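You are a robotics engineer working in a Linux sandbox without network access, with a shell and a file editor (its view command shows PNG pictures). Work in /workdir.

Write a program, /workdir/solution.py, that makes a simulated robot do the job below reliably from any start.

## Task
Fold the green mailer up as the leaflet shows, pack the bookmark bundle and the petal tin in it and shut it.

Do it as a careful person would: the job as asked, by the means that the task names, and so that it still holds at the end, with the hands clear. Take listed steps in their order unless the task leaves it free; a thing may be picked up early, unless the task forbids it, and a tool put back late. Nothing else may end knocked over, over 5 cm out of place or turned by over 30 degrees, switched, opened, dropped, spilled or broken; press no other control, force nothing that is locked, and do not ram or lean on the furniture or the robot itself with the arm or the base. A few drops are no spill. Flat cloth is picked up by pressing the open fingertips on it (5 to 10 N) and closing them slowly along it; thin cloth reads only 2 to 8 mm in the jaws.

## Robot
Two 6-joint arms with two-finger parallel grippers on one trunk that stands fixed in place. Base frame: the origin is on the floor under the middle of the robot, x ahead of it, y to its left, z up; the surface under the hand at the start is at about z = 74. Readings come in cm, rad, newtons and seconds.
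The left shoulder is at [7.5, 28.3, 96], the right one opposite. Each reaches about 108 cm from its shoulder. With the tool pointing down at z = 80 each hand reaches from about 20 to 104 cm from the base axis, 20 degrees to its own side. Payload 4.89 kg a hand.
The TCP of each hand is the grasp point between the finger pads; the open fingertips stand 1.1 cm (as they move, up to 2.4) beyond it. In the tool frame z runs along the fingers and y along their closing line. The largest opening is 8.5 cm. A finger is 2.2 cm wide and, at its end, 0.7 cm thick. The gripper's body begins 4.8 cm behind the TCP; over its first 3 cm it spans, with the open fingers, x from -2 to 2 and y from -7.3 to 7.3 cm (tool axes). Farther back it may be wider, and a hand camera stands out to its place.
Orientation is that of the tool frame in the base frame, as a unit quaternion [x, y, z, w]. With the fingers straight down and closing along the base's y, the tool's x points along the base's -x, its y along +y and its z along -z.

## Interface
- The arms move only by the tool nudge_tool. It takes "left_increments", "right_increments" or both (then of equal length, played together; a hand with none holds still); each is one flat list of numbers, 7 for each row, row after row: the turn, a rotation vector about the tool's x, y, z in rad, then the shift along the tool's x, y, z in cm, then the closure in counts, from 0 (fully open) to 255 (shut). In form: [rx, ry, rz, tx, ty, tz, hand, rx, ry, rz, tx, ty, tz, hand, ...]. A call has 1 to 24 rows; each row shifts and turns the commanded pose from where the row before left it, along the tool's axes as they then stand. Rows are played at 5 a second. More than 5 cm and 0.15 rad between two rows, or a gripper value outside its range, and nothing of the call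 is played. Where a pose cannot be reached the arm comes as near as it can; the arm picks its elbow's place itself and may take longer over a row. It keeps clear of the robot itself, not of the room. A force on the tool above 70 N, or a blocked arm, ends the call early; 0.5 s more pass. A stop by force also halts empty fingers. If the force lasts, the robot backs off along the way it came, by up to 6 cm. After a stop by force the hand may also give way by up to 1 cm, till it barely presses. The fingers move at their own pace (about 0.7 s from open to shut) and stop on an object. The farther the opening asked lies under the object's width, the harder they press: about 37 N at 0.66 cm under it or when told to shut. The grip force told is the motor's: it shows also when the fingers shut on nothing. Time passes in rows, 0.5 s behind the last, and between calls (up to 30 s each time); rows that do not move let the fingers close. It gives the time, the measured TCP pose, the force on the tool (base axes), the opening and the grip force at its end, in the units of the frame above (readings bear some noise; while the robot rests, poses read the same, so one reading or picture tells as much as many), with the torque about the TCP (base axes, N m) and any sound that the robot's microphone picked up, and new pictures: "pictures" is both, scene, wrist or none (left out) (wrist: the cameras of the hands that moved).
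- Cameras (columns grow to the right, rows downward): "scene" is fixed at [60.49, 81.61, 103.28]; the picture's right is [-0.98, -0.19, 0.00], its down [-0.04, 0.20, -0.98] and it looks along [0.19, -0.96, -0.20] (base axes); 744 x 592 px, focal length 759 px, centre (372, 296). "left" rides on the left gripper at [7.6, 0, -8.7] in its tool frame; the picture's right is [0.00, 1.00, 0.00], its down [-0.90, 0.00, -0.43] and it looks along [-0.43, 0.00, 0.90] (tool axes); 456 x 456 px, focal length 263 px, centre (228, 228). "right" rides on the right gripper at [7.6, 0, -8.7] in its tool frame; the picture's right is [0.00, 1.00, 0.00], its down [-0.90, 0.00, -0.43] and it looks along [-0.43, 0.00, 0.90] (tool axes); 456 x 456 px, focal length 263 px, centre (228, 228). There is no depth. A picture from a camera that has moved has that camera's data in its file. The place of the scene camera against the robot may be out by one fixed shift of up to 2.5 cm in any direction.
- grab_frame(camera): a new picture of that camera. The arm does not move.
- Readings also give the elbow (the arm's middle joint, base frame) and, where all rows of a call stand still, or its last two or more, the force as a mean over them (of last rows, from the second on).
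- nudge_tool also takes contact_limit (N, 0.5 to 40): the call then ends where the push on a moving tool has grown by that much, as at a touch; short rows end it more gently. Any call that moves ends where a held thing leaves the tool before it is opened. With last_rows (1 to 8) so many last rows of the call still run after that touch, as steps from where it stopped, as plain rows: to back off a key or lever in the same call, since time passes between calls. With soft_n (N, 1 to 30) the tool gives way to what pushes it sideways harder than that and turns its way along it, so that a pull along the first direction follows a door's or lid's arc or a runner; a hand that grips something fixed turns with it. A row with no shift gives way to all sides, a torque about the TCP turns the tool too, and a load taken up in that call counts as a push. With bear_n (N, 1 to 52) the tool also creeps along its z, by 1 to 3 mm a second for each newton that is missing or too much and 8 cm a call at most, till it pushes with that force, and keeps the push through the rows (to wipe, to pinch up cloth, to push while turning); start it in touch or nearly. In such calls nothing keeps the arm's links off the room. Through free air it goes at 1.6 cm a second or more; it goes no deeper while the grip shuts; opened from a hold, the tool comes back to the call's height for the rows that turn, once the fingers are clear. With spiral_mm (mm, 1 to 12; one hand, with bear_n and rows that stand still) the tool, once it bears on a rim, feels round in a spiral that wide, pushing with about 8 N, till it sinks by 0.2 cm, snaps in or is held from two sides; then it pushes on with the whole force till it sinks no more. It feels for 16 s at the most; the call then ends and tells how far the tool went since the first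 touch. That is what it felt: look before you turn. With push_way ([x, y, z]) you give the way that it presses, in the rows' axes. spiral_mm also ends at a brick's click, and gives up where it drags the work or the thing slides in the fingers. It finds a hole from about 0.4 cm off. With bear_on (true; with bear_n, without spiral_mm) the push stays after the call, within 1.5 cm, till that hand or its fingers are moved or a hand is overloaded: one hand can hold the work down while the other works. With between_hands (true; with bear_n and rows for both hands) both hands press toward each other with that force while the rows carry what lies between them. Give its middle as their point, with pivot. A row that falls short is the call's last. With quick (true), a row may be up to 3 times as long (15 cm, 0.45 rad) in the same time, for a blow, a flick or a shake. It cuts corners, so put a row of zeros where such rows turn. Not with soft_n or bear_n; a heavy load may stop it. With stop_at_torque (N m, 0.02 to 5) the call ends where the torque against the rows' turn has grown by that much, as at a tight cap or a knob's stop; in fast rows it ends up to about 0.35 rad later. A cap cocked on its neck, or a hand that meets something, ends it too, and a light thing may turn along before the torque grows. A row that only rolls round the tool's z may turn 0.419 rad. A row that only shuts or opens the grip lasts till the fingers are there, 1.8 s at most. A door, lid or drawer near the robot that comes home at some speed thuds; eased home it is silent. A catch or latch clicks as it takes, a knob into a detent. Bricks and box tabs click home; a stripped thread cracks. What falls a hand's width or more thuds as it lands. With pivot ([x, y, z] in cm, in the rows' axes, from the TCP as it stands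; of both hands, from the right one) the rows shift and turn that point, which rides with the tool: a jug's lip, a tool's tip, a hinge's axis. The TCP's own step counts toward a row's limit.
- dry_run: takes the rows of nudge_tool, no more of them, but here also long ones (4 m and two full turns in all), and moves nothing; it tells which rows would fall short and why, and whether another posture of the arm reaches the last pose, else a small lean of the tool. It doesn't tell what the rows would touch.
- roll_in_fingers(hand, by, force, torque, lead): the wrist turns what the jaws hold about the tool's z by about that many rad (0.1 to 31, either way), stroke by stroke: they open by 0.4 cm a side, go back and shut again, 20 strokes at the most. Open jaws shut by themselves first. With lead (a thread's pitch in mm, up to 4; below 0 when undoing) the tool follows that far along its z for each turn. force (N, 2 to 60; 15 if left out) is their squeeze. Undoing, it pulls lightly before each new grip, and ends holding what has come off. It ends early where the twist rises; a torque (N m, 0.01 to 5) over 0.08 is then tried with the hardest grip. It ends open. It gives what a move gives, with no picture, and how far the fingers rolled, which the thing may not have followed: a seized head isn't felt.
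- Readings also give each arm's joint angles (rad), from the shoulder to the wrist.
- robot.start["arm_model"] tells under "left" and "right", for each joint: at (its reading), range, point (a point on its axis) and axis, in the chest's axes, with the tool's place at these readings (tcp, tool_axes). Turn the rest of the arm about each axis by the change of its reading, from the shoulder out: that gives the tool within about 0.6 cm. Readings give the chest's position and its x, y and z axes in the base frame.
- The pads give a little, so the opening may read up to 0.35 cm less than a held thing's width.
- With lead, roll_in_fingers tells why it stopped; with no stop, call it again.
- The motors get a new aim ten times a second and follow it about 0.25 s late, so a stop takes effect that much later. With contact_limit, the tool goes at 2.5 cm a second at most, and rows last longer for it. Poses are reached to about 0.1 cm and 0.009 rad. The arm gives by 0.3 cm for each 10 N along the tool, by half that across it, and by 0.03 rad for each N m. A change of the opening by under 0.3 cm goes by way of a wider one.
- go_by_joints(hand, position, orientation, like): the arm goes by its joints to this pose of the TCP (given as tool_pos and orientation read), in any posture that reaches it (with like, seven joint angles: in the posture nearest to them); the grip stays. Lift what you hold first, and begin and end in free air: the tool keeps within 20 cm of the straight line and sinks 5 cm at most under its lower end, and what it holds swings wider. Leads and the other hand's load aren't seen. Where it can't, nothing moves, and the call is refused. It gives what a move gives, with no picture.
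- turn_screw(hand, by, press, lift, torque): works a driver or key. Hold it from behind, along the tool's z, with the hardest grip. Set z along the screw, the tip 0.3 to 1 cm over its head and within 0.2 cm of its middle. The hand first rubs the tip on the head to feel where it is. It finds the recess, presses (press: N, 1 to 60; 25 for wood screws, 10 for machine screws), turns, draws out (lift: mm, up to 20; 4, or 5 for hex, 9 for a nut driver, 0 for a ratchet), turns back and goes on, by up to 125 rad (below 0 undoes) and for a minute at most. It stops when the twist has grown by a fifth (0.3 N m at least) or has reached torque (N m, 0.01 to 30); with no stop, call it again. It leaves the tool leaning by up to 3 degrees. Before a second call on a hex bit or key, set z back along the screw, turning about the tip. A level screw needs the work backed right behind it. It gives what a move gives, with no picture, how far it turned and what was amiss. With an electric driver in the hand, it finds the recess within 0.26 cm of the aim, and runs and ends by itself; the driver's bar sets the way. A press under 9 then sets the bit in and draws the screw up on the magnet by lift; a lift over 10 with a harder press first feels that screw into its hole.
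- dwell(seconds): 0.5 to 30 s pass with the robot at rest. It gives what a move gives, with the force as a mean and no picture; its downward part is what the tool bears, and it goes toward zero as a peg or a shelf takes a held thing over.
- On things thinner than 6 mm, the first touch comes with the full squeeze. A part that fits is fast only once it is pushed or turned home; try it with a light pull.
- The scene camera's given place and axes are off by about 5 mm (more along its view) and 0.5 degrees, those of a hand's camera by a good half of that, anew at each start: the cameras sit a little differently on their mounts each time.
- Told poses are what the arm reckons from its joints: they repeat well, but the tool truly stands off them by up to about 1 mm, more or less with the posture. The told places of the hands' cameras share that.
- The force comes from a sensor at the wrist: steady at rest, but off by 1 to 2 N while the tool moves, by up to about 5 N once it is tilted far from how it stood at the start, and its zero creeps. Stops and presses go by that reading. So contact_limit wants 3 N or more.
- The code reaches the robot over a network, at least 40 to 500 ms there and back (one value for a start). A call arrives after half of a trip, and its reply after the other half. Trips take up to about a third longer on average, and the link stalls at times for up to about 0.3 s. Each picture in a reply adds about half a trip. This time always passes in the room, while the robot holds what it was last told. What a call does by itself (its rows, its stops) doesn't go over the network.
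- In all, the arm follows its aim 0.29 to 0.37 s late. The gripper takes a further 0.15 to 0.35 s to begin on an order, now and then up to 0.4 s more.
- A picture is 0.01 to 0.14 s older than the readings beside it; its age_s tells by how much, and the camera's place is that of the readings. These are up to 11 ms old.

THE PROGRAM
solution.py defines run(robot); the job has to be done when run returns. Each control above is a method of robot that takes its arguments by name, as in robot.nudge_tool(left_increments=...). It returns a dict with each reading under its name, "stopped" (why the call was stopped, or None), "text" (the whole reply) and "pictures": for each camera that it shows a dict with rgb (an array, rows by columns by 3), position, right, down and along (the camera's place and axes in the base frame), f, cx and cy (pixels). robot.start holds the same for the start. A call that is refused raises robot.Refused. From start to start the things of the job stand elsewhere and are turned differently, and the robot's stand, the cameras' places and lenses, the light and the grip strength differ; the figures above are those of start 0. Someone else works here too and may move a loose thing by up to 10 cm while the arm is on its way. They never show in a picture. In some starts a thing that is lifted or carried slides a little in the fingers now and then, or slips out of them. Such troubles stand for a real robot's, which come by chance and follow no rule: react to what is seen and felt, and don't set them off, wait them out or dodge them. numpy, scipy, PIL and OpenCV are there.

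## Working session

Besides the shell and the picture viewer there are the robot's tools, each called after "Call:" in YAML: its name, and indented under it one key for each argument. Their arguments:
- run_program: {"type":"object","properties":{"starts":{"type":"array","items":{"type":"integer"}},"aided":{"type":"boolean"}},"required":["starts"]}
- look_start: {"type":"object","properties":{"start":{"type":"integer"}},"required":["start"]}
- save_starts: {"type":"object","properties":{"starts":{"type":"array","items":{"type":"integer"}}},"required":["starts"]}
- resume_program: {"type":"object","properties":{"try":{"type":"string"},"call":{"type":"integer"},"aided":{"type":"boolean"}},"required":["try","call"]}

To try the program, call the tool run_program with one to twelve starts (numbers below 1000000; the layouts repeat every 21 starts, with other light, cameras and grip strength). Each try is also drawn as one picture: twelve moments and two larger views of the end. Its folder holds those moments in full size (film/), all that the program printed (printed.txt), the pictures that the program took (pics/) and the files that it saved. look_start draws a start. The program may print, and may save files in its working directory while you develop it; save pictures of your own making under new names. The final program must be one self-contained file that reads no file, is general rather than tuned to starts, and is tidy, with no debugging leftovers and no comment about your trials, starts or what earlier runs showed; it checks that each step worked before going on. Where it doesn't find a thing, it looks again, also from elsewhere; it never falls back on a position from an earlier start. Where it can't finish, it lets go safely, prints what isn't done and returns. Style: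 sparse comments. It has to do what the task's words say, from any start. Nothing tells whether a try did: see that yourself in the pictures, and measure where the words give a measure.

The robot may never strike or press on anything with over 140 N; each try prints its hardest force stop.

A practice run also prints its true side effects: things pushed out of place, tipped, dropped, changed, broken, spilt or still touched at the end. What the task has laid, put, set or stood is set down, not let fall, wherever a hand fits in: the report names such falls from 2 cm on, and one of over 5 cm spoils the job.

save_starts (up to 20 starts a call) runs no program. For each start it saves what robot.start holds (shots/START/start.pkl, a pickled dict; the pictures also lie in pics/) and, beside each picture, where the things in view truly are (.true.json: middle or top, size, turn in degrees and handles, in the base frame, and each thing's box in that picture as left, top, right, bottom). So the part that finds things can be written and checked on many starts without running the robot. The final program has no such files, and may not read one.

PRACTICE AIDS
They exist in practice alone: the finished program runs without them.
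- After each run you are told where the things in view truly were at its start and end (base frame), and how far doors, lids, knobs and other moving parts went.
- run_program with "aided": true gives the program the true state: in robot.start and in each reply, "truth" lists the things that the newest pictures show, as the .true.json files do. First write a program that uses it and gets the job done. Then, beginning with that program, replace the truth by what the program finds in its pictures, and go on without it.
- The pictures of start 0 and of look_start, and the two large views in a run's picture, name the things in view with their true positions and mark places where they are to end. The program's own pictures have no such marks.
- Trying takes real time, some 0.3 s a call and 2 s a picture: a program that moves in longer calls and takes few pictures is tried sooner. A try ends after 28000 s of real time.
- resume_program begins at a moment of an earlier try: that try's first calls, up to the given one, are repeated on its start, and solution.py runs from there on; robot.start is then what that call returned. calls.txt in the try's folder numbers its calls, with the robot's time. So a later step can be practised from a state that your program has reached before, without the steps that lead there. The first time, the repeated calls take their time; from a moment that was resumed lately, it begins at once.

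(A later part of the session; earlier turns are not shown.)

Call:
run_program:
  starts: [0,1,2,4,5,7,8,9,10,16]
  aided: true

```text
start 0: the program ran to its end; ended at 793 s after 334 calls; force stops 0; side effects: petal tin was dropped, not set down; petal tin was let fall 7 cm into its place; picture: runs/068_start0/film.png
truly, at the start (base frame, cm): green mailer middle [78.6, 5.4, 74.1], turned -137.0 degrees; bookmark bundle middle [74.5, 26.1, 74.8], turned -166.0 degrees; green mailer inside top [78.8, 5.1, 74.3], turned -137.0 degrees; petal tin middle [86.8, -25.2, 74.9], turned -115.0 degrees; green mailer front wall middle [72.8, 11.7, 74.1], turned to 0.0 degrees (shut 90.0, open 0.0); green mailer right inner wall middle [64.8, -7.2, 74.1], turned to 0.0 degrees (shut 90.0, open 0.0); green mailer left front ear middle [81.3, 19.4, 74.1], turned to -0.0 degrees (shut 90.0, open 0.0); green mailer right wall top middle [67.2, -5.0, 74.1], turned to 0.0 degrees (shut 90.0, open 0.0); green mailer right back ear middle [75.8, -8.5, 74.1], turned to 0.0 degrees (shut 90.0, open 0.0); green mailer right front ear middle [64.4, 3.9, 74.1], turned to -0.0 degrees (shut 90.0, open 0.0); green mailer right outer wall middle [69.5, -2.9, 74.1], turned to -0.0 degrees (shut 90.0, open 0.0); green mailer right lid wing middle [82.5, -14.1, 74.1], turned to 0.0 degrees (shut 90.0, open 0.0); green mailer left outer wall middle [87.6, 13.7, 74.1], turned to -0.0 degrees (shut 90.0, open 0.0)
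truly, at the end (base frame, cm): green mailer middle [69.2, 14.9, 74.1], turned -90.0 degrees; bookmark bundle middle [70.6, 14.7, 75.1], turned 93.0 degrees; petal tin middle [66.3, 10.6, 76.1], turned 115.0 degrees; green mailer left wall top middle [69.2, 24.0, 79.9], turned to 92.7 degrees (shut 90.0, open 0.0); green mailer left front ear middle [65.8, 24.0, 77.1], turned to 89.4 degrees (shut 90.0, open 0.0); green mailer left lid wing middle [75.5, 25.3, 85.5], turned to 0.3 degrees (shut 90.0, open 0.0); green mailer tuck flap middle [76.0, 14.9, 93.4], turned to 0.7 degrees (shut 90.0, open 0.0); green mailer left outer wall middle [69.2, 24.3, 77.1], turned to 89.5 degrees (shut 90.0, open 0.0); green mailer front wall middle [63.3, 14.9, 77.0], turned to 84.7 degrees (shut 90.0, open 0.0)
truly, parts that move: green mailer front wall turns from 90 (shut) to 0 (open) degrees: 0 at the start, -0.1 to 135.9 on the way, 84.7 at the end; green mailer right inner wall turns from 90 (shut) to 0 (open) degrees: 0 at the start, 0 to 109.1 on the way, 86.5 at the end; green mailer left front ear turns from 90 (shut) to 0 (open) degrees: -0 at the start, -2.7 to 164.5 on the way, 89.4 at the end; green mailer right wall top turns from 90 (shut) to 0 (open) degrees: 0 at the start, 0 to 98 on the way, 92.8 at the end; green mailer right back ear turns from 90 (shut) to 0 (open) degrees: 0 at the start, -1.7 to 159.4 on the way, 89.5 at the end; green mailer right front ear turns from 90 (shut) to 0 (open) degrees: -0 at the start, -2.7 to 164.6 on the way, 89.4 at the end; green mailer right outer wall turns from 90 (shut) to 0 (open) degrees: -0 at the start, -0 to 90.3 on the way, 89.5 at the end; green mailer right lid wing turns from 90 (shut) to 0 (open) degrees: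 0 at the start, 0 to 0 on the way, 0 at the end

start 1: the program ran to its end; ended at 762 s after 285 calls; force stops 0; side effects: petal tin was dropped, not set down; petal tin was let fall 7 cm into its place; picture: runs/068_start1/film.png
truly, at the start (base frame, cm): green mailer middle [86.4, 2.2, 74.1], turned 129.0 degrees; bookmark bundle middle [86.8, 32.1, 74.8], turned -32.0 degrees; green mailer inside top [86.1, 1.9, 74.3], turned 129.0 degrees; petal tin middle [93.2, -31.1, 74.9], turned 129.0 degrees; green mailer tuck flap middle [67.1, -13.6, 74.1], turned to -0.0 degrees (shut 90.0, open 0.0); green mailer right inner wall middle [74.6, 16.6, 74.1], turned to 0.0 degrees (shut 90.0, open 0.0); green mailer right wall top middle [76.6, 14.2, 74.1], turned to 0.0 degrees (shut 90.0, open 0.0); green mailer right outer wall middle [78.6, 11.7, 74.1], turned to -0.0 degrees (shut 90.0, open 0.0); green mailer left lid wing middle [79.7, -16.6, 74.1], turned to 0.0 degrees (shut 90.0, open 0.0); green mailer lid middle [73.3, -8.6, 74.1], turned to -0.0 degrees (shut 90.0, open 0.0); green mailer right back ear middle [72.6, 5.7, 74.1], turned to 0.0 degrees (shut 90.0, open 0.0); green mailer right front ear middle [85.6, 16.4, 74.1], turned to -0.0 degrees (shut 90.0, open 0.0); green mailer right lid wing middle [66.7, -0.6, 74.1], turned to 0.0 degrees (shut 90.0, open 0.0); green mailer back wall middle [79.8, -3.3, 74.1], turned to -0.0 degrees (shut 90.0, open 0.0); green mailer left back ear middle [87.1, -12.0, 74.1], turned to 0.0 degrees (shut 90.0, open 0.0); green mailer front wall middle [93.0, 7.6, 74.1], turned to 0.0 degrees (shut 90.0, open 0.0)
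truly, at the end (base frame, cm): green mailer middle [69.1, 6.6, 74.1], turned -91.0 degrees; petal tin middle [66.2, -11.7, 74.9], turned -145.0 degrees; green mailer lid middle [69.5, 6.6, 80.0], turned to 91.7 degrees (shut 90.0, open 0.0); green mailer tuck flap middle [63.8, 6.7, 77.6], turned to 86.7 degrees (shut 90.0, open 0.0); green mailer right wall top middle [68.9, -2.4, 80.0], turned to 87.9 degrees (shut 90.0, open 0.0); green mailer left wall top middle [69.2, 15.7, 79.9], turned to 90.5 degrees (shut 90.0, open 0.0); green mailer front wall middle [63.2, 6.7, 77.0], turned to 85.1 degrees (shut 90.0, open 0.0); green mailer right lid wing middle [69.2, -1.6, 77.9], turned to 89.4 degrees (shut 90.0, open 0.0); green mailer left lid wing middle [69.5, 14.8, 77.9], turned to 90.3 degrees (shut 90.0, open 0.0); green mailer right front ear middle [65.5, -2.3, 77.1], turned to 89.4 degrees (shut 90.0, open 0.0); green mailer left front ear middle [65.8, 15.7, 77.1], turned to 89.4 degrees (shut 90.0, open 0.0); green mailer right inner wall middle [68.9, -2.0, 77.1], turned to 91.4 degrees (shut 90.0, open 0.0); green mailer left inner wall middle [69.2, 15.3, 77.1], turned to 88.8 degrees (shut 90.0, open 0.0); green mailer back wall middle [74.9, 6.5, 77.1], turned to 87.3 degrees (shut 90.0, open 0.0); green mailer right outer wall middle [68.9, -2.7, 77.1], turned to 89.5 degrees (shut 90.0, open 0.0); green mailer left outer wall middle [69.2, 16.0, 77.1], turned to 89.5 degrees (shut 90.0, open 0.0)
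truly, parts that move: green mailer tuck flap turns from 90 (shut) to 0 (open) degrees: -0 at the start, -0 to 110.9 on the way, 86.7 at the end; green mailer right inner wall turns from 90 (shut) to 0 (open) degrees: 0 at the start, 0 to 109.5 on the way, 91.4 at the end; green mailer right wall top turns from 90 (shut) to 0 (open) degrees: 0 at the start, -0.1 to 92.5 on the way, 87.9 at the end; green mailer right outer wall turns from 90 (shut) to 0 (open) degrees: -0 at the start, -0.6 to 90.4 on the way, 89.5 at the end; green mailer left lid wing turns from 90 (shut) to 0 (open) degrees: 0 at the start, 0 to 172 on the way, 90.3 at the end; green mailer lid turns from 90 (shut) to 0 (open) degrees: -0 at the start, -6 to 91.7 on the way, 91.7 at the end; green mailer right back ear turns from 90 (shut) to 0 (open) degrees: 0 at the start, -3.8 to 164.4 on the way, 89.5 at the end; green mailer right front ear turns from 90 (shut) to 0 (open) degrees: -0 at the start, -3.5 to 161.3 on the way, 89.4 at the end

start 2: the program ran to its end; ended at 103 s after 49 calls; force stops 1, the hardest at 70 N; side effects: none; picture: runs/068_start2/film.png
truly, at the start (base frame, cm): green mailer middle [82.0, -6.5, 74.1], turned 145.0 degrees; bookmark bundle middle [100.7, 21.5, 74.8], turned -113.0 degrees; green mailer inside top [81.8, -6.8, 74.3], turned 145.0 degrees; petal tin middle [75.0, -39.1, 74.9], turned 134.0 degrees; green mailer tuck flap middle [67.7, -26.9, 74.1], turned to -0.0 degrees (shut 90.0, open 0.0); green mailer right lid wing middle [63.8, -14.5, 74.1], turned to 0.0 degrees (shut 90.0, open 0.0); green mailer lid middle [72.3, -20.3, 74.1], turned to -0.0 degrees (shut 90.0, open 0.0); green mailer left lid wing middle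 [80.7, -26.4, 74.1], turned to 0.0 degrees (shut 90.0, open 0.0); green mailer back wall middle [77.1, -13.5, 74.1], turned to -0.0 degrees (shut 90.0, open 0.0); green mailer right back ear middle [67.8, -6.8, 74.1], turned to 0.0 degrees (shut 90.0, open 0.0); green mailer left back ear middle [86.6, -20.0, 74.1], turned to 0.0 degrees (shut 90.0, open 0.0)
truly, at the end (base frame, cm): green mailer middle [70.8, 7.4, 74.2], turned -116.0 degrees; bookmark bundle middle [92.2, 38.3, 74.8], turned -113.0 degrees; green mailer inside top [71.2, 7.2, 74.3], turned -116.0 degrees; petal tin middle [75.0, -39.1, 74.9], turned 134.0 degrees; green mailer right inner wall middle [62.6, -9.4, 74.2], turned to 0.1 degrees (shut 90.0, open 0.0); green mailer right wall top middle [64.0, -6.5, 74.2], turned to 0.0 degrees (shut 90.0, open 0.0); green mailer right outer wall middle [65.4, -3.6, 74.2], turned to 0.0 degrees (shut 90.0, open 0.0); green mailer right front ear middle [58.2, 0.8, 74.2], turned to 0.0 degrees (shut 90.0, open 0.0); green mailer left front ear middle [68.3, 21.4, 74.2], turned to -0.0 degrees (shut 90.0, open 0.0); green mailer front wall middle [63.2, 11.2, 74.2], turned to 0.1 degrees (shut 90.0, open 0.0); green mailer right back ear middle [73.3, -6.6, 74.2], turned to 0.1 degrees (shut 90.0, open 0.0); green mailer left outer wall middle [76.2, 18.4, 74.2], turned to -0.0 degrees (shut 90.0, open 0.0); green mailer left wall top middle [77.7, 21.3, 74.2], turned to 0.3 degrees (shut 90.0, open 0.0); green mailer left inner wall middle [79.0, 24.2, 74.2], turned to 0.0 degrees (shut 90.0, open 0.0); green mailer right lid wing middle [81.6, -9.4, 74.2], turned to 0.3 degrees (shut 90.0, open 0.0); green mailer back wall middle [78.5, 3.6, 74.2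], turned to -0.0 degrees (shut 90.0, open 0.0)
truly, parts that move: green mailer tuck flap turns from 90 (shut) to 0 (open) degrees: -0 at the start, -0 to 0.1 on the way, 0.1 at the end; green mailer right lid wing turns from 90 (shut) to 0 (open) degrees: 0 at the start, 0 to 0.4 on the way, 0.3 at the end; green mailer lid turns from 90 (shut) to 0 (open) degrees: -0 at the start, -0 to -0 on the way, -0 at the end; green mailer left lid wing turns from 90 (shut) to 0 (open) degrees: 0 at the start, 0 to 0 on the way, 0 at the end; green mailer back wall turns from 90 (shut) to 0 (open) degrees: -0 at the start, -0 to -0 on the way, -0 at the end; green mailer right back ear turns from 90 (shut) to 0 (open) degrees: 0 at the start, 0 to 0.1 on the way, 0.1 at the end; green mailer left back ear turns from 90 (shut) to 0 (open) degrees: 0 at the start, 0 to 0 on the way, 0 at the end; green mailer front wall turns from 90 (shut) to 0 (open) degrees: 0 at the start, 0 to 0.1 on the way, 0.1 at the end

start 4: the program ran to its end; ended at 568 s after 237 calls; force stops 0; side effects: bookmark bundle was let fall 5 cm into its place; picture: runs/068_start4/film.png
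truly, at the start (base frame, cm): green mailer middle [71.0, -3.9, 74.1], turned -75.0 degrees; bookmark bundle middle [91.1, 27.3, 74.8], turned -129.0 degrees; green mailer inside top [71.4, -3.8, 74.3], turned -75.0 degrees; petal tin middle [95.1, -18.8, 74.9], turned -4.0 degrees; green mailer right front ear middle [65.9, -17.2, 74.1], turned to -0.0 degrees (shut 90.0, open 0.0); green mailer front wall middle [62.7, -6.2, 74.1], turned to 0.0 degrees (shut 90.0, open 0.0); green mailer right outer wall middle [74.2, -15.8, 74.1], turned to -0.0 degrees (shut 90.0, open 0.0); green mailer right wall top middle [75.0, -18.9, 74.1], turned to 0.0 degrees (shut 90.0, open 0.0); green mailer right inner wall middle [75.9, -21.9, 74.1], turned to 0.0 degrees (shut 90.0, open 0.0); green mailer right back ear middle [82.1, -12.8, 74.1], turned to 0.0 degrees (shut 90.0, open 0.0); green mailer left front ear middle [59.8, 4.9, 74.1], turned to -0.0 degrees (shut 90.0, open 0.0); green mailer back wall middle [79.2, -1.7, 74.1], turned to -0.0 degrees (shut 90.0, open 0.0); green mailer left inner wall middle [66.1, 14.1, 74.1], turned to 0.0 degrees (shut 90.0, open 0.0); green mailer left outer wall middle [67.7, 7.9, 74.1], turned to -0.0 degrees (shut 90.0, open 0.0); green mailer left wall top middle [66.9, 11.0, 74.1], turned to 0.0 degrees (shut 90.0, open 0.0); green mailer left back ear middle [76.1, 9.3, 74.1], turned to 0.0 degrees (shut 90.0, open 0.0)
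truly, at the end (base frame, cm): bookmark bundle middle [70.1, 0.7, 78.0], turned 93.0 degrees; petal tin middle [95.1, -18.8, 74.9], turned -4.0 degrees
truly, parts that move: green mailer right front ear turns from 90 (shut) to 0 (open) degrees: -0 at the start, -2.8 to 164.9 on the way, 89.4 at the end; green mailer front wall turns from 90 (shut) to 0 (open) degrees: 0 at the start, 0 to 136 on the way, 85 at the end; green mailer right outer wall turns from 90 (shut) to 0 (open) degrees: -0 at the start, -0 to 90.4 on the way, 89.5 at the end; green mailer right wall top turns from 90 (shut) to 0 (open) degrees: 0 at the start, 0 to 98.2 on the way, 91.2 at the end; green mailer right inner wall turns from 90 (shut) to 0 (open) degrees: 0 at the start, 0 to 109.7 on the way, 88.1 at the end; green mailer right back ear turns from 90 (shut) to 0 (open) degrees: 0 at the start, -2.5 to 160.4 on the way, 89.5 at the end; green mailer left front ear turns from 90 (shut) to 0 (open) degrees: -0 at the start, -2.8 to 161.3 on the way, 89.4 at the end; green mailer back wall turns from 90 (shut) to 0 (open) degrees: -0 at the start, -0 to 136.1 on the way, 88.4 at the end

start 5: the program ran to its end; ended at 662 s after 267 calls; force stops 0; side effects: bookmarks was dropped, not set down; bookmark bundle was let fall 5 cm into its place; picture: runs/068_start5/film.png
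truly, at the start (base frame, cm): green mailer middle [70.3, 6.1, 74.1], turned -74.0 degrees; bookmark bundle middle [74.0, 38.2, 74.8], turned 67.0 degrees; green mailer inside top [70.7, 6.2, 74.3], turned -74.0 degrees; petal tin middle [73.2, -31.2, 74.9], turned 110.0 degrees; green mailer left inner wall middle [65.2, 24.0, 74.1], turned to 0.0 degrees (shut 90.0, open 0.0); green mailer left wall top middle [66.1, 21.0, 74.1], turned to 0.0 degrees (shut 90.0, open 0.0); green mailer left front ear middle [59.1, 14.8, 74.1], turned to -0.0 degrees (shut 90.0, open 0.0); green mailer left outer wall middle [67.0, 17.9, 74.1], turned to -0.0 degrees (shut 90.0, open 0.0); green mailer left back ear middle [75.3, 19.4, 74.1], turned to 0.0 degrees (shut 90.0, open 0.0); green mailer right front ear middle [65.4, -7.3, 74.1], turned to -0.0 degrees (shut 90.0, open 0.0); green mailer right inner wall middle [75.4, -11.9, 74.1], turned to 0.0 degrees (shut 90.0, open 0.0); green mailer front wall middle [62.1, 3.8, 74.1], turned to 0.0 degrees (shut 90.0, open 0.0); green mailer right wall top middle [74.6, -8.8, 74.1], turned to 0.0 degrees (shut 90.0, open 0.0); green mailer right outer wall middle [73.7, -5.7, 74.1], turned to -0.0 degrees (shut 90.0, open 0.0); green mailer left lid wing middle [83.9, 20.7, 74.1], turned to 0.0 degrees (shut 90.0, open 0.0); green mailer back wall middle [78.6, 8.4, 74.1], turned to -0.0 degrees (shut 90.0, open 0.0)
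truly, at the end (base frame, cm): green mailer middle [71.8, -3.8, 74.1], turned -93.0 degrees; bookmark bundle middle [70.8, -0.2, 78.2], turned -93.0 degrees; green mailer inside top [72.2, -3.8, 74.3], turned -93.0 degrees; petal tin middle [74.7, -32.7, 74.9], turned 109.0 degrees
truly, parts that move: green mailer left inner wall turns from 90 (shut) to 0 (open) degrees: 0 at the start, 0 to 109.1 on the way, 85.9 at the end; green mailer left wall top turns from 90 (shut) to 0 (open) degrees: 0 at the start, 0 to 97.9 on the way, 93.4 at the end; green mailer left front ear turns from 90 (shut) to 0 (open) degrees: -0 at the start, -1.6 to 162.4 on the way, 89.5 at the end; green mailer left outer wall turns from 90 (shut) to 0 (open) degrees: -0 at the start, -0 to 90 on the way, 89.5 at the end; green mailer left back ear turns from 90 (shut) to 0 (open) degrees: 0 at the start, -1.4 to 164.2 on the way, 89.5 at the end; green mailer right front ear turns from 90 (shut) to 0 (open) degrees: -0 at the start, -1.6 to 168.2 on the way, 89.5 at the end; green mailer right inner wall turns from 90 (shut) to 0 (open) degrees: 0 at the start, 0 to 109 on the way, 88 at the end; green mailer front wall turns from 90 (shut) to 0 (open) degrees: 0 at the start, 0 to 135.2 on the way, 89.6 at the end

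start 7: the program ran to its end; ended at 920 s after 339 calls; force stops 0; side effects: none; picture: runs/068_start7/film.png
truly, at the start (base frame, cm): green mailer middle [68.3, -41.4, 74.1], turned -98.0 degrees; bookmark bundle middle [95.6, -26.6, 74.8], turned 56.0 degrees; green mailer inside top [68.7, -41.4, 74.3], turned -98.0 degrees; petal tin middle [41.5, -60.0, 74.9], turned -129.0 degrees; green mailer left inner wall middle [70.8, -22.9, 74.1], turned to 0.0 degrees (shut 90.0, open 0.0); green mailer left front ear middle [61.5, -28.9, 74.1], turned to -0.0 degrees (shut 90.0, open 0.0); green mailer left wall top middle [70.4, -26.0, 74.1], turned to 0.0 degrees (shut 90.0, open 0.0); green mailer left outer wall middle [69.9, -29.3, 74.1], turned to -0.0 degrees (shut 90.0, open 0.0)
truly, at the end (base frame, cm): green mailer middle [68.9, -31.3, 74.1], turned -81.0 degrees; green mailer lid middle [69.6, -31.2, 80.0], turned to 94.6 degrees (shut 90.0, open 0.0); green mailer tuck flap middle [63.9, -32.1, 77.5], turned to 83.4 degrees (shut 90.0, open 0.0); green mailer right wall top middle [70.4, -40.3, 80.0], turned to 90.3 degrees (shut 90.0, open 0.0); green mailer left wall top middle [67.5, -22.4, 79.9], turned to 91.3 degrees (shut 90.0, open 0.0); green mailer front wall middle [63.1, -32.3, 77.0], turned to 84.5 degrees (shut 90.0, open 0.0); green mailer right lid wing middle [70.8, -39.3, 77.9], turned to 90.1 degrees (shut 90.0, open 0.0); green mailer left lid wing middle [68.2, -23.2, 77.9], turned to 90.2 degrees (shut 90.0, open 0.0); green mailer right front ear middle [67.0, -40.8, 77.1], turned to 89.4 degrees (shut 90.0, open 0.0); green mailer right inner wall middle [70.3, -39.9, 77.1], turned to 89.0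 degrees (shut 90.0, open 0.0); green mailer left front ear middle [64.1, -23.0, 77.1], turned to 89.4 degrees (shut 90.0, open 0.0); green mailer back wall middle [74.8, -30.4, 77.1], turned to 84.6 degrees (shut 90.0, open 0.0); green mailer left inner wall middle [67.6, -22.8, 77.1], turned to 88.0 degrees (shut 90.0, open 0.0); green mailer right outer wall middle [70.4, -40.6, 77.1], turned to 89.5 degrees (shut 90.0, open 0.0); green mailer left outer wall middle [67.5, -22.1, 77.1], turned to 89.5 degrees (shut 90.0, open 0.0); green mailer left back ear middle [70.9, -21.9, 77.1], turned to 89.4 degrees (shut 90.0, open 0.0)
truly, parts that move: green mailer left inner wall turns from 90 (shut) to 0 (open) degrees: 0 at the start, 0 to 106.7 on the way, 88 at the end; green mailer left front ear turns from 90 (shut) to 0 (open) degrees: -0 at the start, -5.3 to 167.1 on the way, 89.4 at the end; green mailer left wall top turns from 90 (shut) to 0 (open) degrees: 0 at the start, 0 to 95.2 on the way, 91.3 at the end; green mailer left outer wall turns from 90 (shut) to 0 (open) degrees: -0 at the start, -0 to 90.4 on the way, 89.5 at the end; green mailer front wall turns from 90 (shut) to 0 (open) degrees: 0 at the start, 0 to 137.4 on the way, 84.5 at the end; green mailer left back ear turns from 90 (shut) to 0 (open) degrees: 0 at the start, -4.7 to 164.5 on the way, 89.4 at the end; green mailer left lid wing turns from 90 (shut) to 0 (open) degrees: 0 at the start, 0 to 172 on the way, 90.2 at the end; green mailer back wall turns from 90 (shut) to 0 (open) degrees: -0 at the start, -0 to 137.4 on the way, 84.6 at the end

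start 8: the program ran to its end; ended at 761 s after 278 calls; force stops 0; side effects: petal tin was let fall 2 cm into its place; picture: runs/068_start8/film.png
truly, at the start (base frame, cm): green mailer middle [73.6, -9.5, 74.1], turned -124.0 degrees; bookmark bundle middle [81.2, 25.7, 74.8], turned -36.0 degrees; green mailer inside top [73.9, -9.7, 74.3], turned -124.0 degrees; petal tin middle [67.9, -37.8, 74.9], turned 56.0 degrees; green mailer left front ear middle [72.9, 4.7, 74.1], turned to -0.0 degrees (shut 90.0, open 0.0); green mailer right inner wall middle [63.2, -25.1, 74.1], turned to 0.0 degrees (shut 90.0, open 0.0); green mailer right wall top middle [65.0, -22.4, 74.1], turned to 0.0 degrees (shut 90.0, open 0.0); green mailer right back ear middle [74.2, -23.7, 74.1], turned to 0.0 degrees (shut 90.0, open 0.0); green mailer left inner wall middle [83.9, 6.1, 74.1], turned to 0.0 degrees (shut 90.0, open 0.0); green mailer right outer wall middle [66.8, -19.7, 74.1], turned to -0.0 degrees (shut 90.0, open 0.0); green mailer left wall top middle [82.1, 3.4, 74.1], turned to 0.0 degrees (shut 90.0, open 0.0); green mailer right lid wing middle [82.1, -27.5, 74.1], turned to 0.0 degrees (shut 90.0, open 0.0); green mailer left outer wall middle [80.3, 0.7, 74.1], turned to -0.0 degrees (shut 90.0, open 0.0); green mailer front wall middle [66.5, -4.8, 74.1], turned to 0.0 degrees (shut 90.0, open 0.0); green mailer right front ear middle [60.2, -14.4, 74.1], turned to -0.0 degrees (shut 90.0, open 0.0); green mailer back wall middle [80.7, -14.2, 74.1], turned to -0.0 degrees (shut 90.0, open 0.0)
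truly, at the end (base frame, cm): green mailer middle [68.2, 15.4, 74.1], turned -90.0 degrees; bookmark bundle middle [68.4, 15.8, 75.1], turned 89.0 degrees; green mailer inside top [68.6, 15.4, 74.3], turned -90.0 degrees; petal tin middle [66.1, 6.3, 81.1], turned 83.0 degrees; green mailer tuck flap middle [75.8, 15.4, 93.4], turned to 0.5 degrees (shut 90.0, open 0.0); green mailer left lid wing middle [75.1, 25.7, 85.5], turned to 0.1 degrees (shut 90.0, open 0.0); green mailer left wall top middle [68.3, 24.4, 79.9], turned to 91.5 degrees (shut 90.0, open 0.0); green mailer left front ear middle [64.9, 24.4, 77.1], turned to 89.4 degrees (shut 90.0, open 0.0); green mailer lid middle [75.0, 15.4, 85.4], turned to -0.8 degrees (shut 90.0, open 0.0); green mailer left outer wall middle [68.3, 24.8, 77.1], turned to 89.5 degrees (shut 90.0, open 0.0); green mailer front wall middle [62.3, 15.5, 77.0], turned to 84.3 degrees (shut 90.0, open 0.0)
truly, parts that move: green mailer left front ear turns from 90 (shut) to 0 (open) degrees: -0 at the start, -2.7 to 167.5 on the way, 89.4 at the end; green mailer right inner wall turns from 90 (shut) to 0 (open) degrees: 0 at the start, 0 to 109.4 on the way, 89.7 at the end; green mailer right wall top turns from 90 (shut) to 0 (open) degrees: 0 at the start, 0 to 94.1 on the way, 89.6 at the end; green mailer right back ear turns from 90 (shut) to 0 (open) degrees: 0 at the start, -3 to 164 on the way, 89.4 at the end; green mailer left inner wall turns from 90 (shut) to 0 (open) degrees: 0 at the start, 0 to 100.2 on the way, 87.8 at the end; green mailer right outer wall turns from 90 (shut) to 0 (open) degrees: -0 at the start, -0 to 90.4 on the way, 89.5 at the end; green mailer left wall top turns from 90 (shut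) to 0 (open) degrees: 0 at the start, 0 to 94.2 on the way, 91.5 at the end; green mailer right lid wing turns from 90 (shut) to 0 (open) degrees: 0 at the start, 0 to 0 on the way, 0 at the end

start 9: the program ran to its end; ended at 729 s after 275 calls; force stops 0; side effects: petal tin was dropped, not set down; petal tin was let fall 7 cm into its place; picture: runs/068_start9/film.png
truly, at the start (base frame, cm): green mailer middle [77.0, 7.1, 74.1], turned -64.0 degrees; bookmark bundle middle [69.4, 30.4, 74.8], turned 18.0 degrees; green mailer inside top [77.4, 7.2, 74.3], turned -64.0 degrees; petal tin middle [76.3, -25.9, 74.9], turned 119.0 degrees; green mailer right front ear middle [74.5, -7.0, 74.1], turned to -0.0 degrees (shut 90.0, open 0.0); green mailer right inner wall middle [85.3, -9.7, 74.1], turned to 0.0 degrees (shut 90.0, open 0.0); green mailer right wall top middle [83.9, -6.8, 74.1], turned to 0.0 degrees (shut 90.0, open 0.0); green mailer right outer wall middle [82.4, -3.9, 74.1], turned to -0.0 degrees (shut 90.0, open 0.0); green mailer left front ear middle [64.4, 13.6, 74.1], turned to -0.0 degrees (shut 90.0, open 0.0); green mailer left inner wall middle [68.8, 23.8, 74.1], turned to 0.0 degrees (shut 90.0, open 0.0); green mailer front wall middle [69.4, 3.3, 74.1], turned to 0.0 degrees (shut 90.0, open 0.0); green mailer left wall top middle [70.2, 21.0, 74.1], turned to 0.0 degrees (shut 90.0, open 0.0); green mailer left outer wall middle [71.6, 18.1, 74.1], turned to -0.0 degrees (shut 90.0, open 0.0); green mailer right back ear middle [89.6, 0.5, 74.1], turned to 0.0 degrees (shut 90.0, open 0.0); green mailer left back ear middle [79.5, 21.1, 74.1], turned to 0.0 degrees (shut 90.0, open 0.0);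 green mailer back wall middle [84.7, 10.9, 74.1], turned to -0.0 degrees (shut 90.0, open 0.0)
truly, at the end (base frame, cm): green mailer middle [69.5, 6.5, 74.1], turned -90.0 degrees; petal tin middle [65.9, -10.7, 74.9], turned -46.0 degrees; green mailer lid middle [69.8, 6.5, 80.0], turned to 91.3 degrees (shut 90.0, open 0.0); green mailer tuck flap middle [64.2, 6.5, 77.5], turned to 87.3 degrees (shut 90.0, open 0.0); green mailer right wall top middle [69.4, -2.6, 79.9], turned to 90.6 degrees (shut 90.0, open 0.0); green mailer left wall top middle [69.6, 15.5, 79.9], turned to 91.6 degrees (shut 90.0, open 0.0); green mailer front wall middle [63.6, 6.5, 77.0], turned to 84.6 degrees (shut 90.0, open 0.0); green mailer right lid wing middle [69.6, -1.8, 77.9], turned to 88.8 degrees (shut 90.0, open 0.0); green mailer left lid wing middle [69.8, 14.7, 77.9], turned to 89.7 degrees (shut 90.0, open 0.0); green mailer right front ear middle [66.0, -2.5, 77.1], turned to 89.4 degrees (shut 90.0, open 0.0); green mailer left front ear middle [66.1, 15.5, 77.1], turned to 89.4 degrees (shut 90.0, open 0.0); green mailer right inner wall middle [69.4, -2.2, 77.1], turned to 88.7 degrees (shut 90.0, open 0.0); green mailer left inner wall middle [69.6, 15.1, 77.1], turned to 87.7 degrees (shut 90.0, open 0.0); green mailer back wall middle [75.2, 6.4, 77.1], turned to 88.4 degrees (shut 90.0, open 0.0); green mailer right outer wall middle [69.4, -2.9, 77.1], turned to 89.5 degrees (shut 90.0, open 0.0); green mailer left outer wall middle [69.6, 15.8, 77.1], turned to 89.5 degrees (shut 90.0, open 0.0)
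truly, parts that move: green mailer right front ear turns from 90 (shut) to 0 (open) degrees: -0 at the start, -2.2 to 163.9 on the way, 89.4 at the end; green mailer right inner wall turns from 90 (shut) to 0 (open) degrees: 0 at the start, 0 to 108.8 on the way, 88.7 at the end; green mailer right wall top turns from 90 (shut) to 0 (open) degrees: 0 at the start, -0.1 to 98.3 on the way, 90.6 at the end; green mailer right outer wall turns from 90 (shut) to 0 (open) degrees: -0 at the start, -0 to 90.4 on the way, 89.5 at the end; green mailer left front ear turns from 90 (shut) to 0 (open) degrees: -0 at the start, -2.2 to 163.3 on the way, 89.4 at the end; green mailer left inner wall turns from 90 (shut) to 0 (open) degrees: 0 at the start, 0 to 107.7 on the way, 87.7 at the end; green mailer front wall turns from 90 (shut) to 0 (open) degrees: 0 at the start, -0.6 to 135.6 on the way, 84.6 at the end; green mailer left wall top turns from 90 (shut) to 0 (open) degrees: 0 at the start, 0 to 98.1 on the way, 91.6 at the end

start 10: the program ran to its end; ended at 714 s after 245 calls; force stops 0; side effects: bookmark bundle was let fall 5 cm into its place; picture: runs/068_start10/film.png
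truly, at the start (base frame, cm): green mailer middle [77.6, 1.0, 74.1], turned -43.0 degrees; bookmark bundle middle [81.8, 32.6, 74.8], turned 116.0 degrees; green mailer inside top [77.9, 1.3, 74.3], turned -43.0 degrees; petal tin middle [91.2, -36.3, 74.9], turned 38.0 degrees; green mailer left inner wall middle [64.0, 13.8, 74.1], turned to 0.0 degrees (shut 90.0, open 0.0); green mailer left wall top middle [66.3, 11.6, 74.1], turned to 0.0 degrees (shut 90.0, open 0.0); green mailer left outer wall middle [68.7, 9.4, 74.1], turned to -0.0 degrees (shut 90.0, open 0.0); green mailer left front ear middle [63.5, 2.7, 74.1], turned to -0.0 degrees (shut 90.0, open 0.0); green mailer left back ear middle [75.0, 15.0, 74.1], turned to 0.0 degrees (shut 90.0, open 0.0); green mailer left lid wing middle [81.8, 20.5, 74.1], turned to 0.0 degrees (shut 90.0, open 0.0); green mailer front wall middle [71.8, -5.2, 74.1], turned to 0.0 degrees (shut 90.0, open 0.0); green mailer back wall middle [83.5, 7.2, 74.1], turned to -0.0 degrees (shut 90.0, open 0.0)
truly, at the end (base frame, cm): green mailer middle [74.7, -1.8, 74.1], turned -93.0 degrees; bookmark bundle middle [74.1, 2.2, 78.3], turned -93.0 degrees; green mailer inside top [75.1, -1.8, 74.3], turned -93.0 degrees; petal tin middle [91.2, -36.3, 74.9], turned 38.0 degrees
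truly, parts that move: green mailer left inner wall turns from 90 (shut) to 0 (open) degrees: 0 at the start, -0.2 to 107.8 on the way, 86.6 at the end; green mailer left wall top turns from 90 (shut) to 0 (open) degrees: 0 at the start, -0.1 to 98.3 on the way, 92.7 at the end; green mailer left outer wall turns from 90 (shut) to 0 (open) degrees: -0 at the start, -0 to 90.4 on the way, 89.5 at the end; green mailer left front ear turns from 90 (shut) to 0 (open) degrees: -0 at the start, -2.1 to 166.8 on the way, 89.5 at the end; green mailer left back ear turns from 90 (shut) to 0 (open) degrees: 0 at the start, -2.7 to 159.8 on the way, 89.5 at the end; green mailer left lid wing turns from 90 (shut) to 0 (open) degrees: 0 at the start, 0 to 0.2 on the way, 0.1 at the end; green mailer front wall turns from 90 (shut) to 0 (open) degrees: 0 at the start, -0.2 to 135.5 on the way, 86.6 at the end; green mailer back wall turns from 90 (shut) to 0 (open) degrees: -0 at the start, -0 to 136.3 on the way, 87.6 at the end

start 16: the program ran to its end; ended at 617 s after 252 calls; force stops 0; side effects: gift mailer lid is still touched; picture: runs/068_start16/film.png
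truly, at the start (base frame, cm): green mailer middle [79.9, -8.3, 74.1], turned 151.0 degrees; bookmark bundle middle [90.5, 26.9, 74.8], turned 2.0 degrees; green mailer inside top [79.7, -8.6, 74.3], turned 151.0 degrees; petal tin middle [102.5, -30.6, 74.9], turned 178.0 degrees; green mailer right inner wall middle [63.6, 0.7, 74.1], turned to -0.0 degrees (shut 90.0, open 0.0); green mailer right wall top middle [66.3, -0.8, 74.1], turned to -0.0 degrees (shut 90.0, open 0.0); green mailer right front ear middle [73.9, 4.6, 74.1], turned to -0.0 degrees (shut 90.0, open 0.0); green mailer right outer wall middle [69.2, -2.4, 74.1], turned to -0.0 degrees (shut 90.0, open 0.0); green mailer right back ear middle [65.8, -10.1, 74.1], turned to 0.0 degrees (shut 90.0, open 0.0)
truly, at the end (base frame, cm): green mailer middle [77.2, -1.7, 75.3], turned -99.0 degrees; bookmark bundle middle [80.8, -0.6, 75.6], turned -99.0 degrees; green mailer inside top [77.6, -1.8, 75.3], turned -99.0 degrees; green mailer lid middle [86.1, -3.1, 84.9], turned to -2.0 degrees (shut 90.0, open 0.0); green mailer left wall top middle [79.8, 7.0, 80.9], turned to 92.7 degrees (shut 90.0, open 0.0); green mailer back wall middle [83.5, -2.7, 76.9], turned to 84.4 degrees (shut 90.0, open 0.0); green mailer left inner wall middle [79.1, 6.7, 78.1], turned to 86.6 degrees (shut 90.0, open 0.0); green mailer front wall middle [72.1, -0.9, 79.2], turned to 86.0 degrees (shut 90.0, open 0.0); green mailer left lid wing middle [87.8, 7.0, 85.0], turned to 0.1 degrees (shut 90.0, open 0.0); green mailer tuck flap middle [88.2, -3.5, 92.6], turned to 10.9 degrees (shut 90.0, open 0.0); green mailer left back ear middle [82.5, 6.6, 77.5], turned to 89.4 degrees (shut 90.0, open 0.0);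 green mailer left outer wall middle [79.3, 7.4, 78.1], turned to 89.5 degrees (shut 90.0, open 0.0); green mailer left front ear middle [76.0, 7.6, 78.8], turned to 89.5 degrees (shut 90.0, open 0.0); green mailer right wall top middle [76.9, -10.8, 81.0], turned to 89.8 degrees (shut 90.0, open 0.0); green mailer right inner wall middle [76.4, -10.3, 78.2], turned to 89.5 degrees (shut 90.0, open 0.0); green mailer right back ear middle [79.7, -11.2, 77.5], turned to 89.4 degrees (shut 90.0, open 0.0)
truly, parts that move: green mailer right inner wall turns from 90 (shut) to 0 (open) degrees: -0 at the start, -0 to 108.8 on the way, 89.5 at the end; green mailer right wall top turns from 90 (shut) to 0 (open) degrees: -0 at the start, -0 to 95.6 on the way, 89.8 at the end; green mailer right front ear turns from 90 (shut) to 0 (open) degrees: -0 at the start, -1.2 to 161.9 on the way, 89.5 at the end; green mailer right outer wall turns from 90 (shut) to 0 (open) degrees: -0 at the start, -0 to 90.4 on the way, 89.5 at the end; green mailer right back ear turns from 90 (shut) to 0 (open) degrees: 0 at the start, -2.2 to 161.3 on the way, 89.4 at the end; green mailer tuck flap turns from 90 (shut) to 0 (open) degrees: -0 at the start, -0 to 10.9 on the way, 10.9 at the end; green mailer right lid wing turns from 90 (shut) to 0 (open) degrees: 0 at the start, 0 to 0.1 on the way, 0.1 at the end; green mailer lid turns from 90 (shut) to 0 (open) degrees: -0 at the start, -7.4 to 6.2 on the way, -2 at the end
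```

```bash
cd /workdir; dev/logs 068 'layout|INJ|packed|towed|real slip|TROUBLE|SETBACK|push_lid|DONE 10' 190
```

```text
== 068_start0
#3 2s layout 0
#133 363s SETBACK the walls aren't upright square_walls:28<roll_first:2 g 0.00 0.33
#207 560s INJECTED bookmark bundle 14
#212 566s packed M 70.6 5.9 -88 Ri=86 Li=86 B=87 | err 0.01 0.02 -0.2 Rt-3 Ri+3 Lt-3 Li+3
#212 566s packed False bundle [-14.4 -2.5 4.1] yaw -180 tilt 31 al tin [31.6 15.2 0.9] yaw -27 tilt 0
#220 590s towed bundle [-22.9 -2.3 0.8] yaw -180 tilt 0 al tin [22.8 14.7 0.9] yaw -28 tilt 0
#245 643s packed M 71.0 -3.1 -87 Ri=86 Li=87 B=87 | err 0.04 0.04 0.1 Rt-3 Ri+3 Lt-3 Li+3
#245 643s packed True bundle [0 0.2 1.1] yaw -179 tilt 0 al tin [22.9 14.5 0.9] yaw -28 tilt 0
#253 667s towed bundle [0 0.2 1.1] yaw -179 tilt 0 al tin [31.1 17.5 0.9] yaw -25 tilt 0
#261 687s INJECTED petal tin 7
#266 694s packed M 69.3 5.9 -90 Ri=86 Li=87 B=87 | err 0.00 0.02 0.1 Rt-3 Ri+3 Lt-3 Li+3
#266 694s packed False bundle [0 0.2 1.1] yaw -179 tilt 0 al tin [3.2 -3 2.5] yaw -154 tilt 147
#274 718s towed bundle [0.2 1.3 1.1] yaw -177 tilt 0 al tin [4.3 -3 2.1] yaw -155 tilt 158
#334 793s TROUBLE Trouble('the petal tin is out of sight') spot:1023 < spot:1565 < pick:1039 < put_in:1358 < pack:1373 < <lambda>:876 < run:1575
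== 068_start1
#3 2s layout 1
#200 522s INJECTED bookmark bundle 11
#205 528s packed M 69.0 6.7 -89 B=85 | err -0.15 0.10 0.3 
#205 528s packed False bundle [-11.5 -2.4 5.1] yaw -0 tilt 44 al tin [38.5 23.2 0.9] yaw -142 tilt 0
#213 553s towed bundle [-21.6 -2.3 0.8] yaw 2 tilt 0 al tin [29.5 23.3 0.9] yaw -142 tilt 0
#226 587s packed M 68.6 -2.2 -89 B=85 | err -0.02 0.12 0.6 
#226 587s packed True bundle [0.1 0 1.1] yaw -1 tilt 0 al tin [29.6 23.7 0.9] yaw -143 tilt 0
#234 612s towed bundle [0.2 -0.2 1.1] yaw -1 tilt 0 al tin [37.5 24.7 0.9] yaw -141 tilt 0
#242 636s INJECTED petal tin 10
#247 642s packed M 68.6 6.4 -91 B=85 | err -0.11 0.08 0.8 
#247 642s packed True bundle [0.1 -0.2 1.1] yaw -1 tilt 0 al tin [18.2 -2.4 0.9] yaw -55 tilt 180
#269 714s push_lid_flaps M 68.6 6.7 -90 T=41 B=85 | err -0.03 0.16 0.3 L+3 T-4
#282 750s push_lid M 69.1 6.6 -91 L=91 T=87 B=88 | err -0.10 0.04 0.3 L+3
== 068_start10
#3 2s layout 10
#133 398s SETBACK the walls aren't upright square_walls:28<roll_first:2 g 0.00 0.31
#208 629s INJECTED bookmark bundle 6.5
#213 635s packed M 74.1 6.7 -89 Li=87 B=88 | err -0.16 -0.00 -0.5 Rw-6 Lt-3 Li+3
#213 635s packed False bundle [-5 -2.2 4.7] yaw 0 tilt 34 al tin [43.3 16.7 0.9] yaw 127 tilt 0
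#221 665s towed bundle [-3.8 -0.6 4.3] yaw 0 tilt 30 al tin [34.4 17.3 0.9] yaw 128 tilt 0
#245 713s TROUBLE Trouble('the bookmark bundle is out of sight') spot:1023 < spot:1565 < pick:1039 < put_in:1358 < pack:1373 < <lambda>:875 < run:1575
== 068_start16
#3 3s layout 16
#200 517s INJECTED bookmark bundle 3
#205 523s packed M 74.6 6.1 -90 Lt=93 Li=86 B=85 | err -0.10 0.04 -0.2 Lt-3 Li+3
#205 523s packed False bundle [-2.8 -1.7 4] yaw 0 tilt 27 al tin [36.7 28 0.9] yaw -92 tilt 0
#213 548s towed bundle [-1.6 0.8 1.1] yaw -6 tilt 0 al tin [27.7 28.1 0.9] yaw -92 tilt 0
#252 617s TROUBLE Trouble("the bookmark bundle can't be gripped") pick:1055 < put_in:1358 < pack:1373 < <lambda>:875 < run:1575
== 068_start2
#3 2s layout 2
#37 80s SETBACK stopped in row 20 (right hand): the force on the tool passed its limit at 70 N (the readings are from after the stop); the commanded pose is now the measured one slide_blank:
#49 102s TROUBLE Trouble('the mailer is out of reach') slide_blank:1140 < slide_blank:1560 < bring_blank:1164 < run:1575
== 068_start4
#3 2s layout 4
#182 471s INJECTED bookmark bundle 8
#187 477s packed M 70.0 6.6 -87 Lt=94 Li=86 B=88 | err -0.04 0.22 -0.3 Lt-4 Li+4
#187 477s packed False bundle [-3.7 -2.1 4.2] yaw -180 tilt 29 al tin [26.6 23.7 0.9] yaw 83 tilt 0
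#195 504s towed bundle [-2.7 -0.8 4] yaw 180 tilt 27 al tin [18.3 22.9 0.9] yaw 83 tilt 0
#237 568s TROUBLE Trouble('the bookmark bundle is out of sight') spot:1023 < spot:1565 < pick:1039 < put_in:1358 < pack:1373 < <lambda>:875 < run:1575
== 068_start5
#3 3s layout 5
#155 386s SETBACK the walls aren't upright square_walls:28<roll_first:2 g 0.00 0.32
#230 587s INJECTED bookmark bundle 5
#235 593s packed M 70.3 5.6 -91 Lt=94 Li=86 B=90 | err 0.15 -0.06 0.4 Lt-4 Li+4
#235 593s packed False bundle [-4.8 -1.6 4.5] yaw -0 tilt 33 al tin [38.1 4.8 0.9] yaw -160 tilt 0
#243 618s towed bundle [-4.2 -1.3 4.3] yaw 2 tilt 30 al tin [29.6 3.8 0.9] yaw -161 tilt 0
#267 662s TROUBLE Trouble('the bookmark bundle is out of sight') spot:1023 < spot:1565 < pick:1039 < put_in:1358 < pack:1373 < <lambda>:875 < run:1575
== 068_start7
#12 19s layout 7
#214 580s INJECTED bookmark bundle 12
#219 586s packed M 69.1 -31.3 -82 Li=86 B=85 | err 0.22 0.24 0.4 Lt-3 Li+3
#219 586s packed False bundle [12.7 -2.7 4.5] yaw -0 tilt 36 al tin [24.1 -31.8 0.9] yaw -47 tilt 0
#227 611s towed bundle [22.6 -2.6 0.8] yaw -3 tilt 0 al tin [33.3 -31.8 0.9] yaw -47 tilt 0
#241 650s packed M 68.0 -22.4 -82 Li=86 B=85 | err 0.13 0.27 0.1 Lt-3 Li+3
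#241 650s packed True bundle [0.2 0.1 1.1] yaw 180 tilt 0 al tin [33.3 -31.8 0.9] yaw -47 tilt 0
#249 674s towed bundle [0.2 0.3 1.1] yaw 179 tilt 0 al tin [23.8 -31.9 0.9] yaw -48 tilt 0
#267 713s INJECTED petal tin 12
#272 719s packed M 68.8 -31.1 -81 Li=86 B=85 | err 0.25 0.24 0.3 Lt-3 Li+3
#272 719s packed False bundle [0.2 0.3 1.1] yaw 179 tilt 0 al tin [12.4 -2.5 0.9] yaw 41 tilt 0
#280 743s towed bundle [0.3 0.4 1.1] yaw 179 tilt 0 al tin [21.5 -2.5 0.9] yaw 41 tilt 0
#293 776s packed M 67.3 -22.2 -81 Li=86 B=85 | err 0.25 0.22 0.4 Rw+3 Lt-3 Li+3
#293 776s packed True bundle [0.3 0.4 1.1] yaw 179 tilt 0 al tin [-0.1 -0.1 2.9] yaw 90 tilt 0
#301 800s towed bundle [0.2 0.5 1.1] yaw 179 tilt 0 al tin [-0.1 -0.1 2.9] yaw 90 tilt 0
#323 872s push_lid_flaps M 69.1 -31.2 -81 T=40 B=86 | err 0.36 0.15 0.3 T-4 Rw+3
#336 908s push_lid M 68.9 -31.3 -81 L=93 T=85 B=85 | err 0.38 0.24 -0.1 T-5 Rw+3 B+3
== 068_start8
#3 2s layout 8
#182 519s INJECTED bookmark bundle 17
#187 527s packed M 67.9 7.1 -90 B=85 | err -0.03 0.07 0.1 
#187 527s packed False bundle [-17 -3 0.8] yaw 1 tilt 0 al tin [44.9 -0.1 0.9] yaw 146 tilt 0
#195 555s towed bundle [-26.1 -2.7 0.8] yaw 1 tilt 0 al tin [35.8 0 0.9] yaw 146 tilt 0
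#209 598s packed M 67.2 -1.8 -90 B=85 | err 0.08 0.12 0.3 
#209 598s packed True bundle [-0.4 0.1 1.1] yaw -179 tilt 0 al tin [35.9 0.4 0.9] yaw 146 tilt 0
#217 625s towed bundle [-0.5 0.1 1.1] yaw 179 tilt 0 al tin [44.1 -0.2 0.9] yaw 146 tilt 0
#224 646s real slip
#230 654s packed M 68.3 6.4 -90 B=85 | err 0.14 0.07 -0.3 
#230 654s packed False bundle [-0.5 0 1.1] yaw 179 tilt 0 al tin [30.9 -1.5 0.9] yaw 160 tilt 0
#241 683s INJECTED petal tin 9
#246 690s packed M 68.3 6.4 -90 B=85 | err 0.14 0.04 -0.3 
#246 690s packed False bundle [-0.5 0.1 1.1] yaw 179 tilt 0 al tin [9 -2.1 7.1] yaw 173 tilt 1
#254 716s towed bundle [-0.5 0.1 1.1] yaw 179 tilt 0 al tin [9 -2.2 7.1] yaw 173 tilt 1
#278 760s TROUBLE Trouble('the petal tin is out of sight') spot:1023 < spot:1565 < pick:1039 < put_in:1358 < pack:1373 < <lambda>:876 < run:1575
== 068_start9
#3 2s layout 9
#190 495s INJECTED bookmark bundle 9.5
#195 501s packed M 69.4 6.7 -90 Lt=93 Li=86 B=89 | err 0.05 -0.10 0.3 Lt-4 Li+4
#195 501s packed False bundle [-13.4 -2.3 4.4] yaw -0 tilt 34 al tin [32.6 6.8 0.9] yaw -151 tilt 0
#203 527s towed bundle [-22.3 -2.3 0.8] yaw 1 tilt 0 al tin [23.5 6.9 0.9] yaw -151 tilt 0
#216 559s packed M 69.0 -2.3 -90 Lt=93 Li=86 B=88 | err 0.09 -0.09 0.4 Lt-3 Li+3
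#216 559s packed True bundle [0 0.3 1.1] yaw -0 tilt 0 al tin [23.6 7.2 0.9] yaw -151 tilt 0
#224 583s towed bundle [0 0.3 1.1] yaw -1 tilt 0 al tin [32.1 7.3 0.9] yaw -151 tilt 0
#232 604s INJECTED petal tin 11
#237 611s packed M 69.2 6.3 -90 Lt=93 Li=86 B=88 | err 0.08 -0.06 -0.3 Lt-3 Li+3
#237 611s packed True bundle [0 0.3 1.1] yaw -1 tilt 0 al tin [16.9 -3.2 0.9] yaw 44 tilt 180
#259 681s push_lid_flaps M 69.3 6.5 -90 T=41 B=88 | err 0.11 -0.05 -0.2 L+4 T-4
#272 716s push_lid M 69.5 6.5 -90 L=90 T=88 B=88 | err 0.10 -0.08 -0.5 T-5 B+3
```

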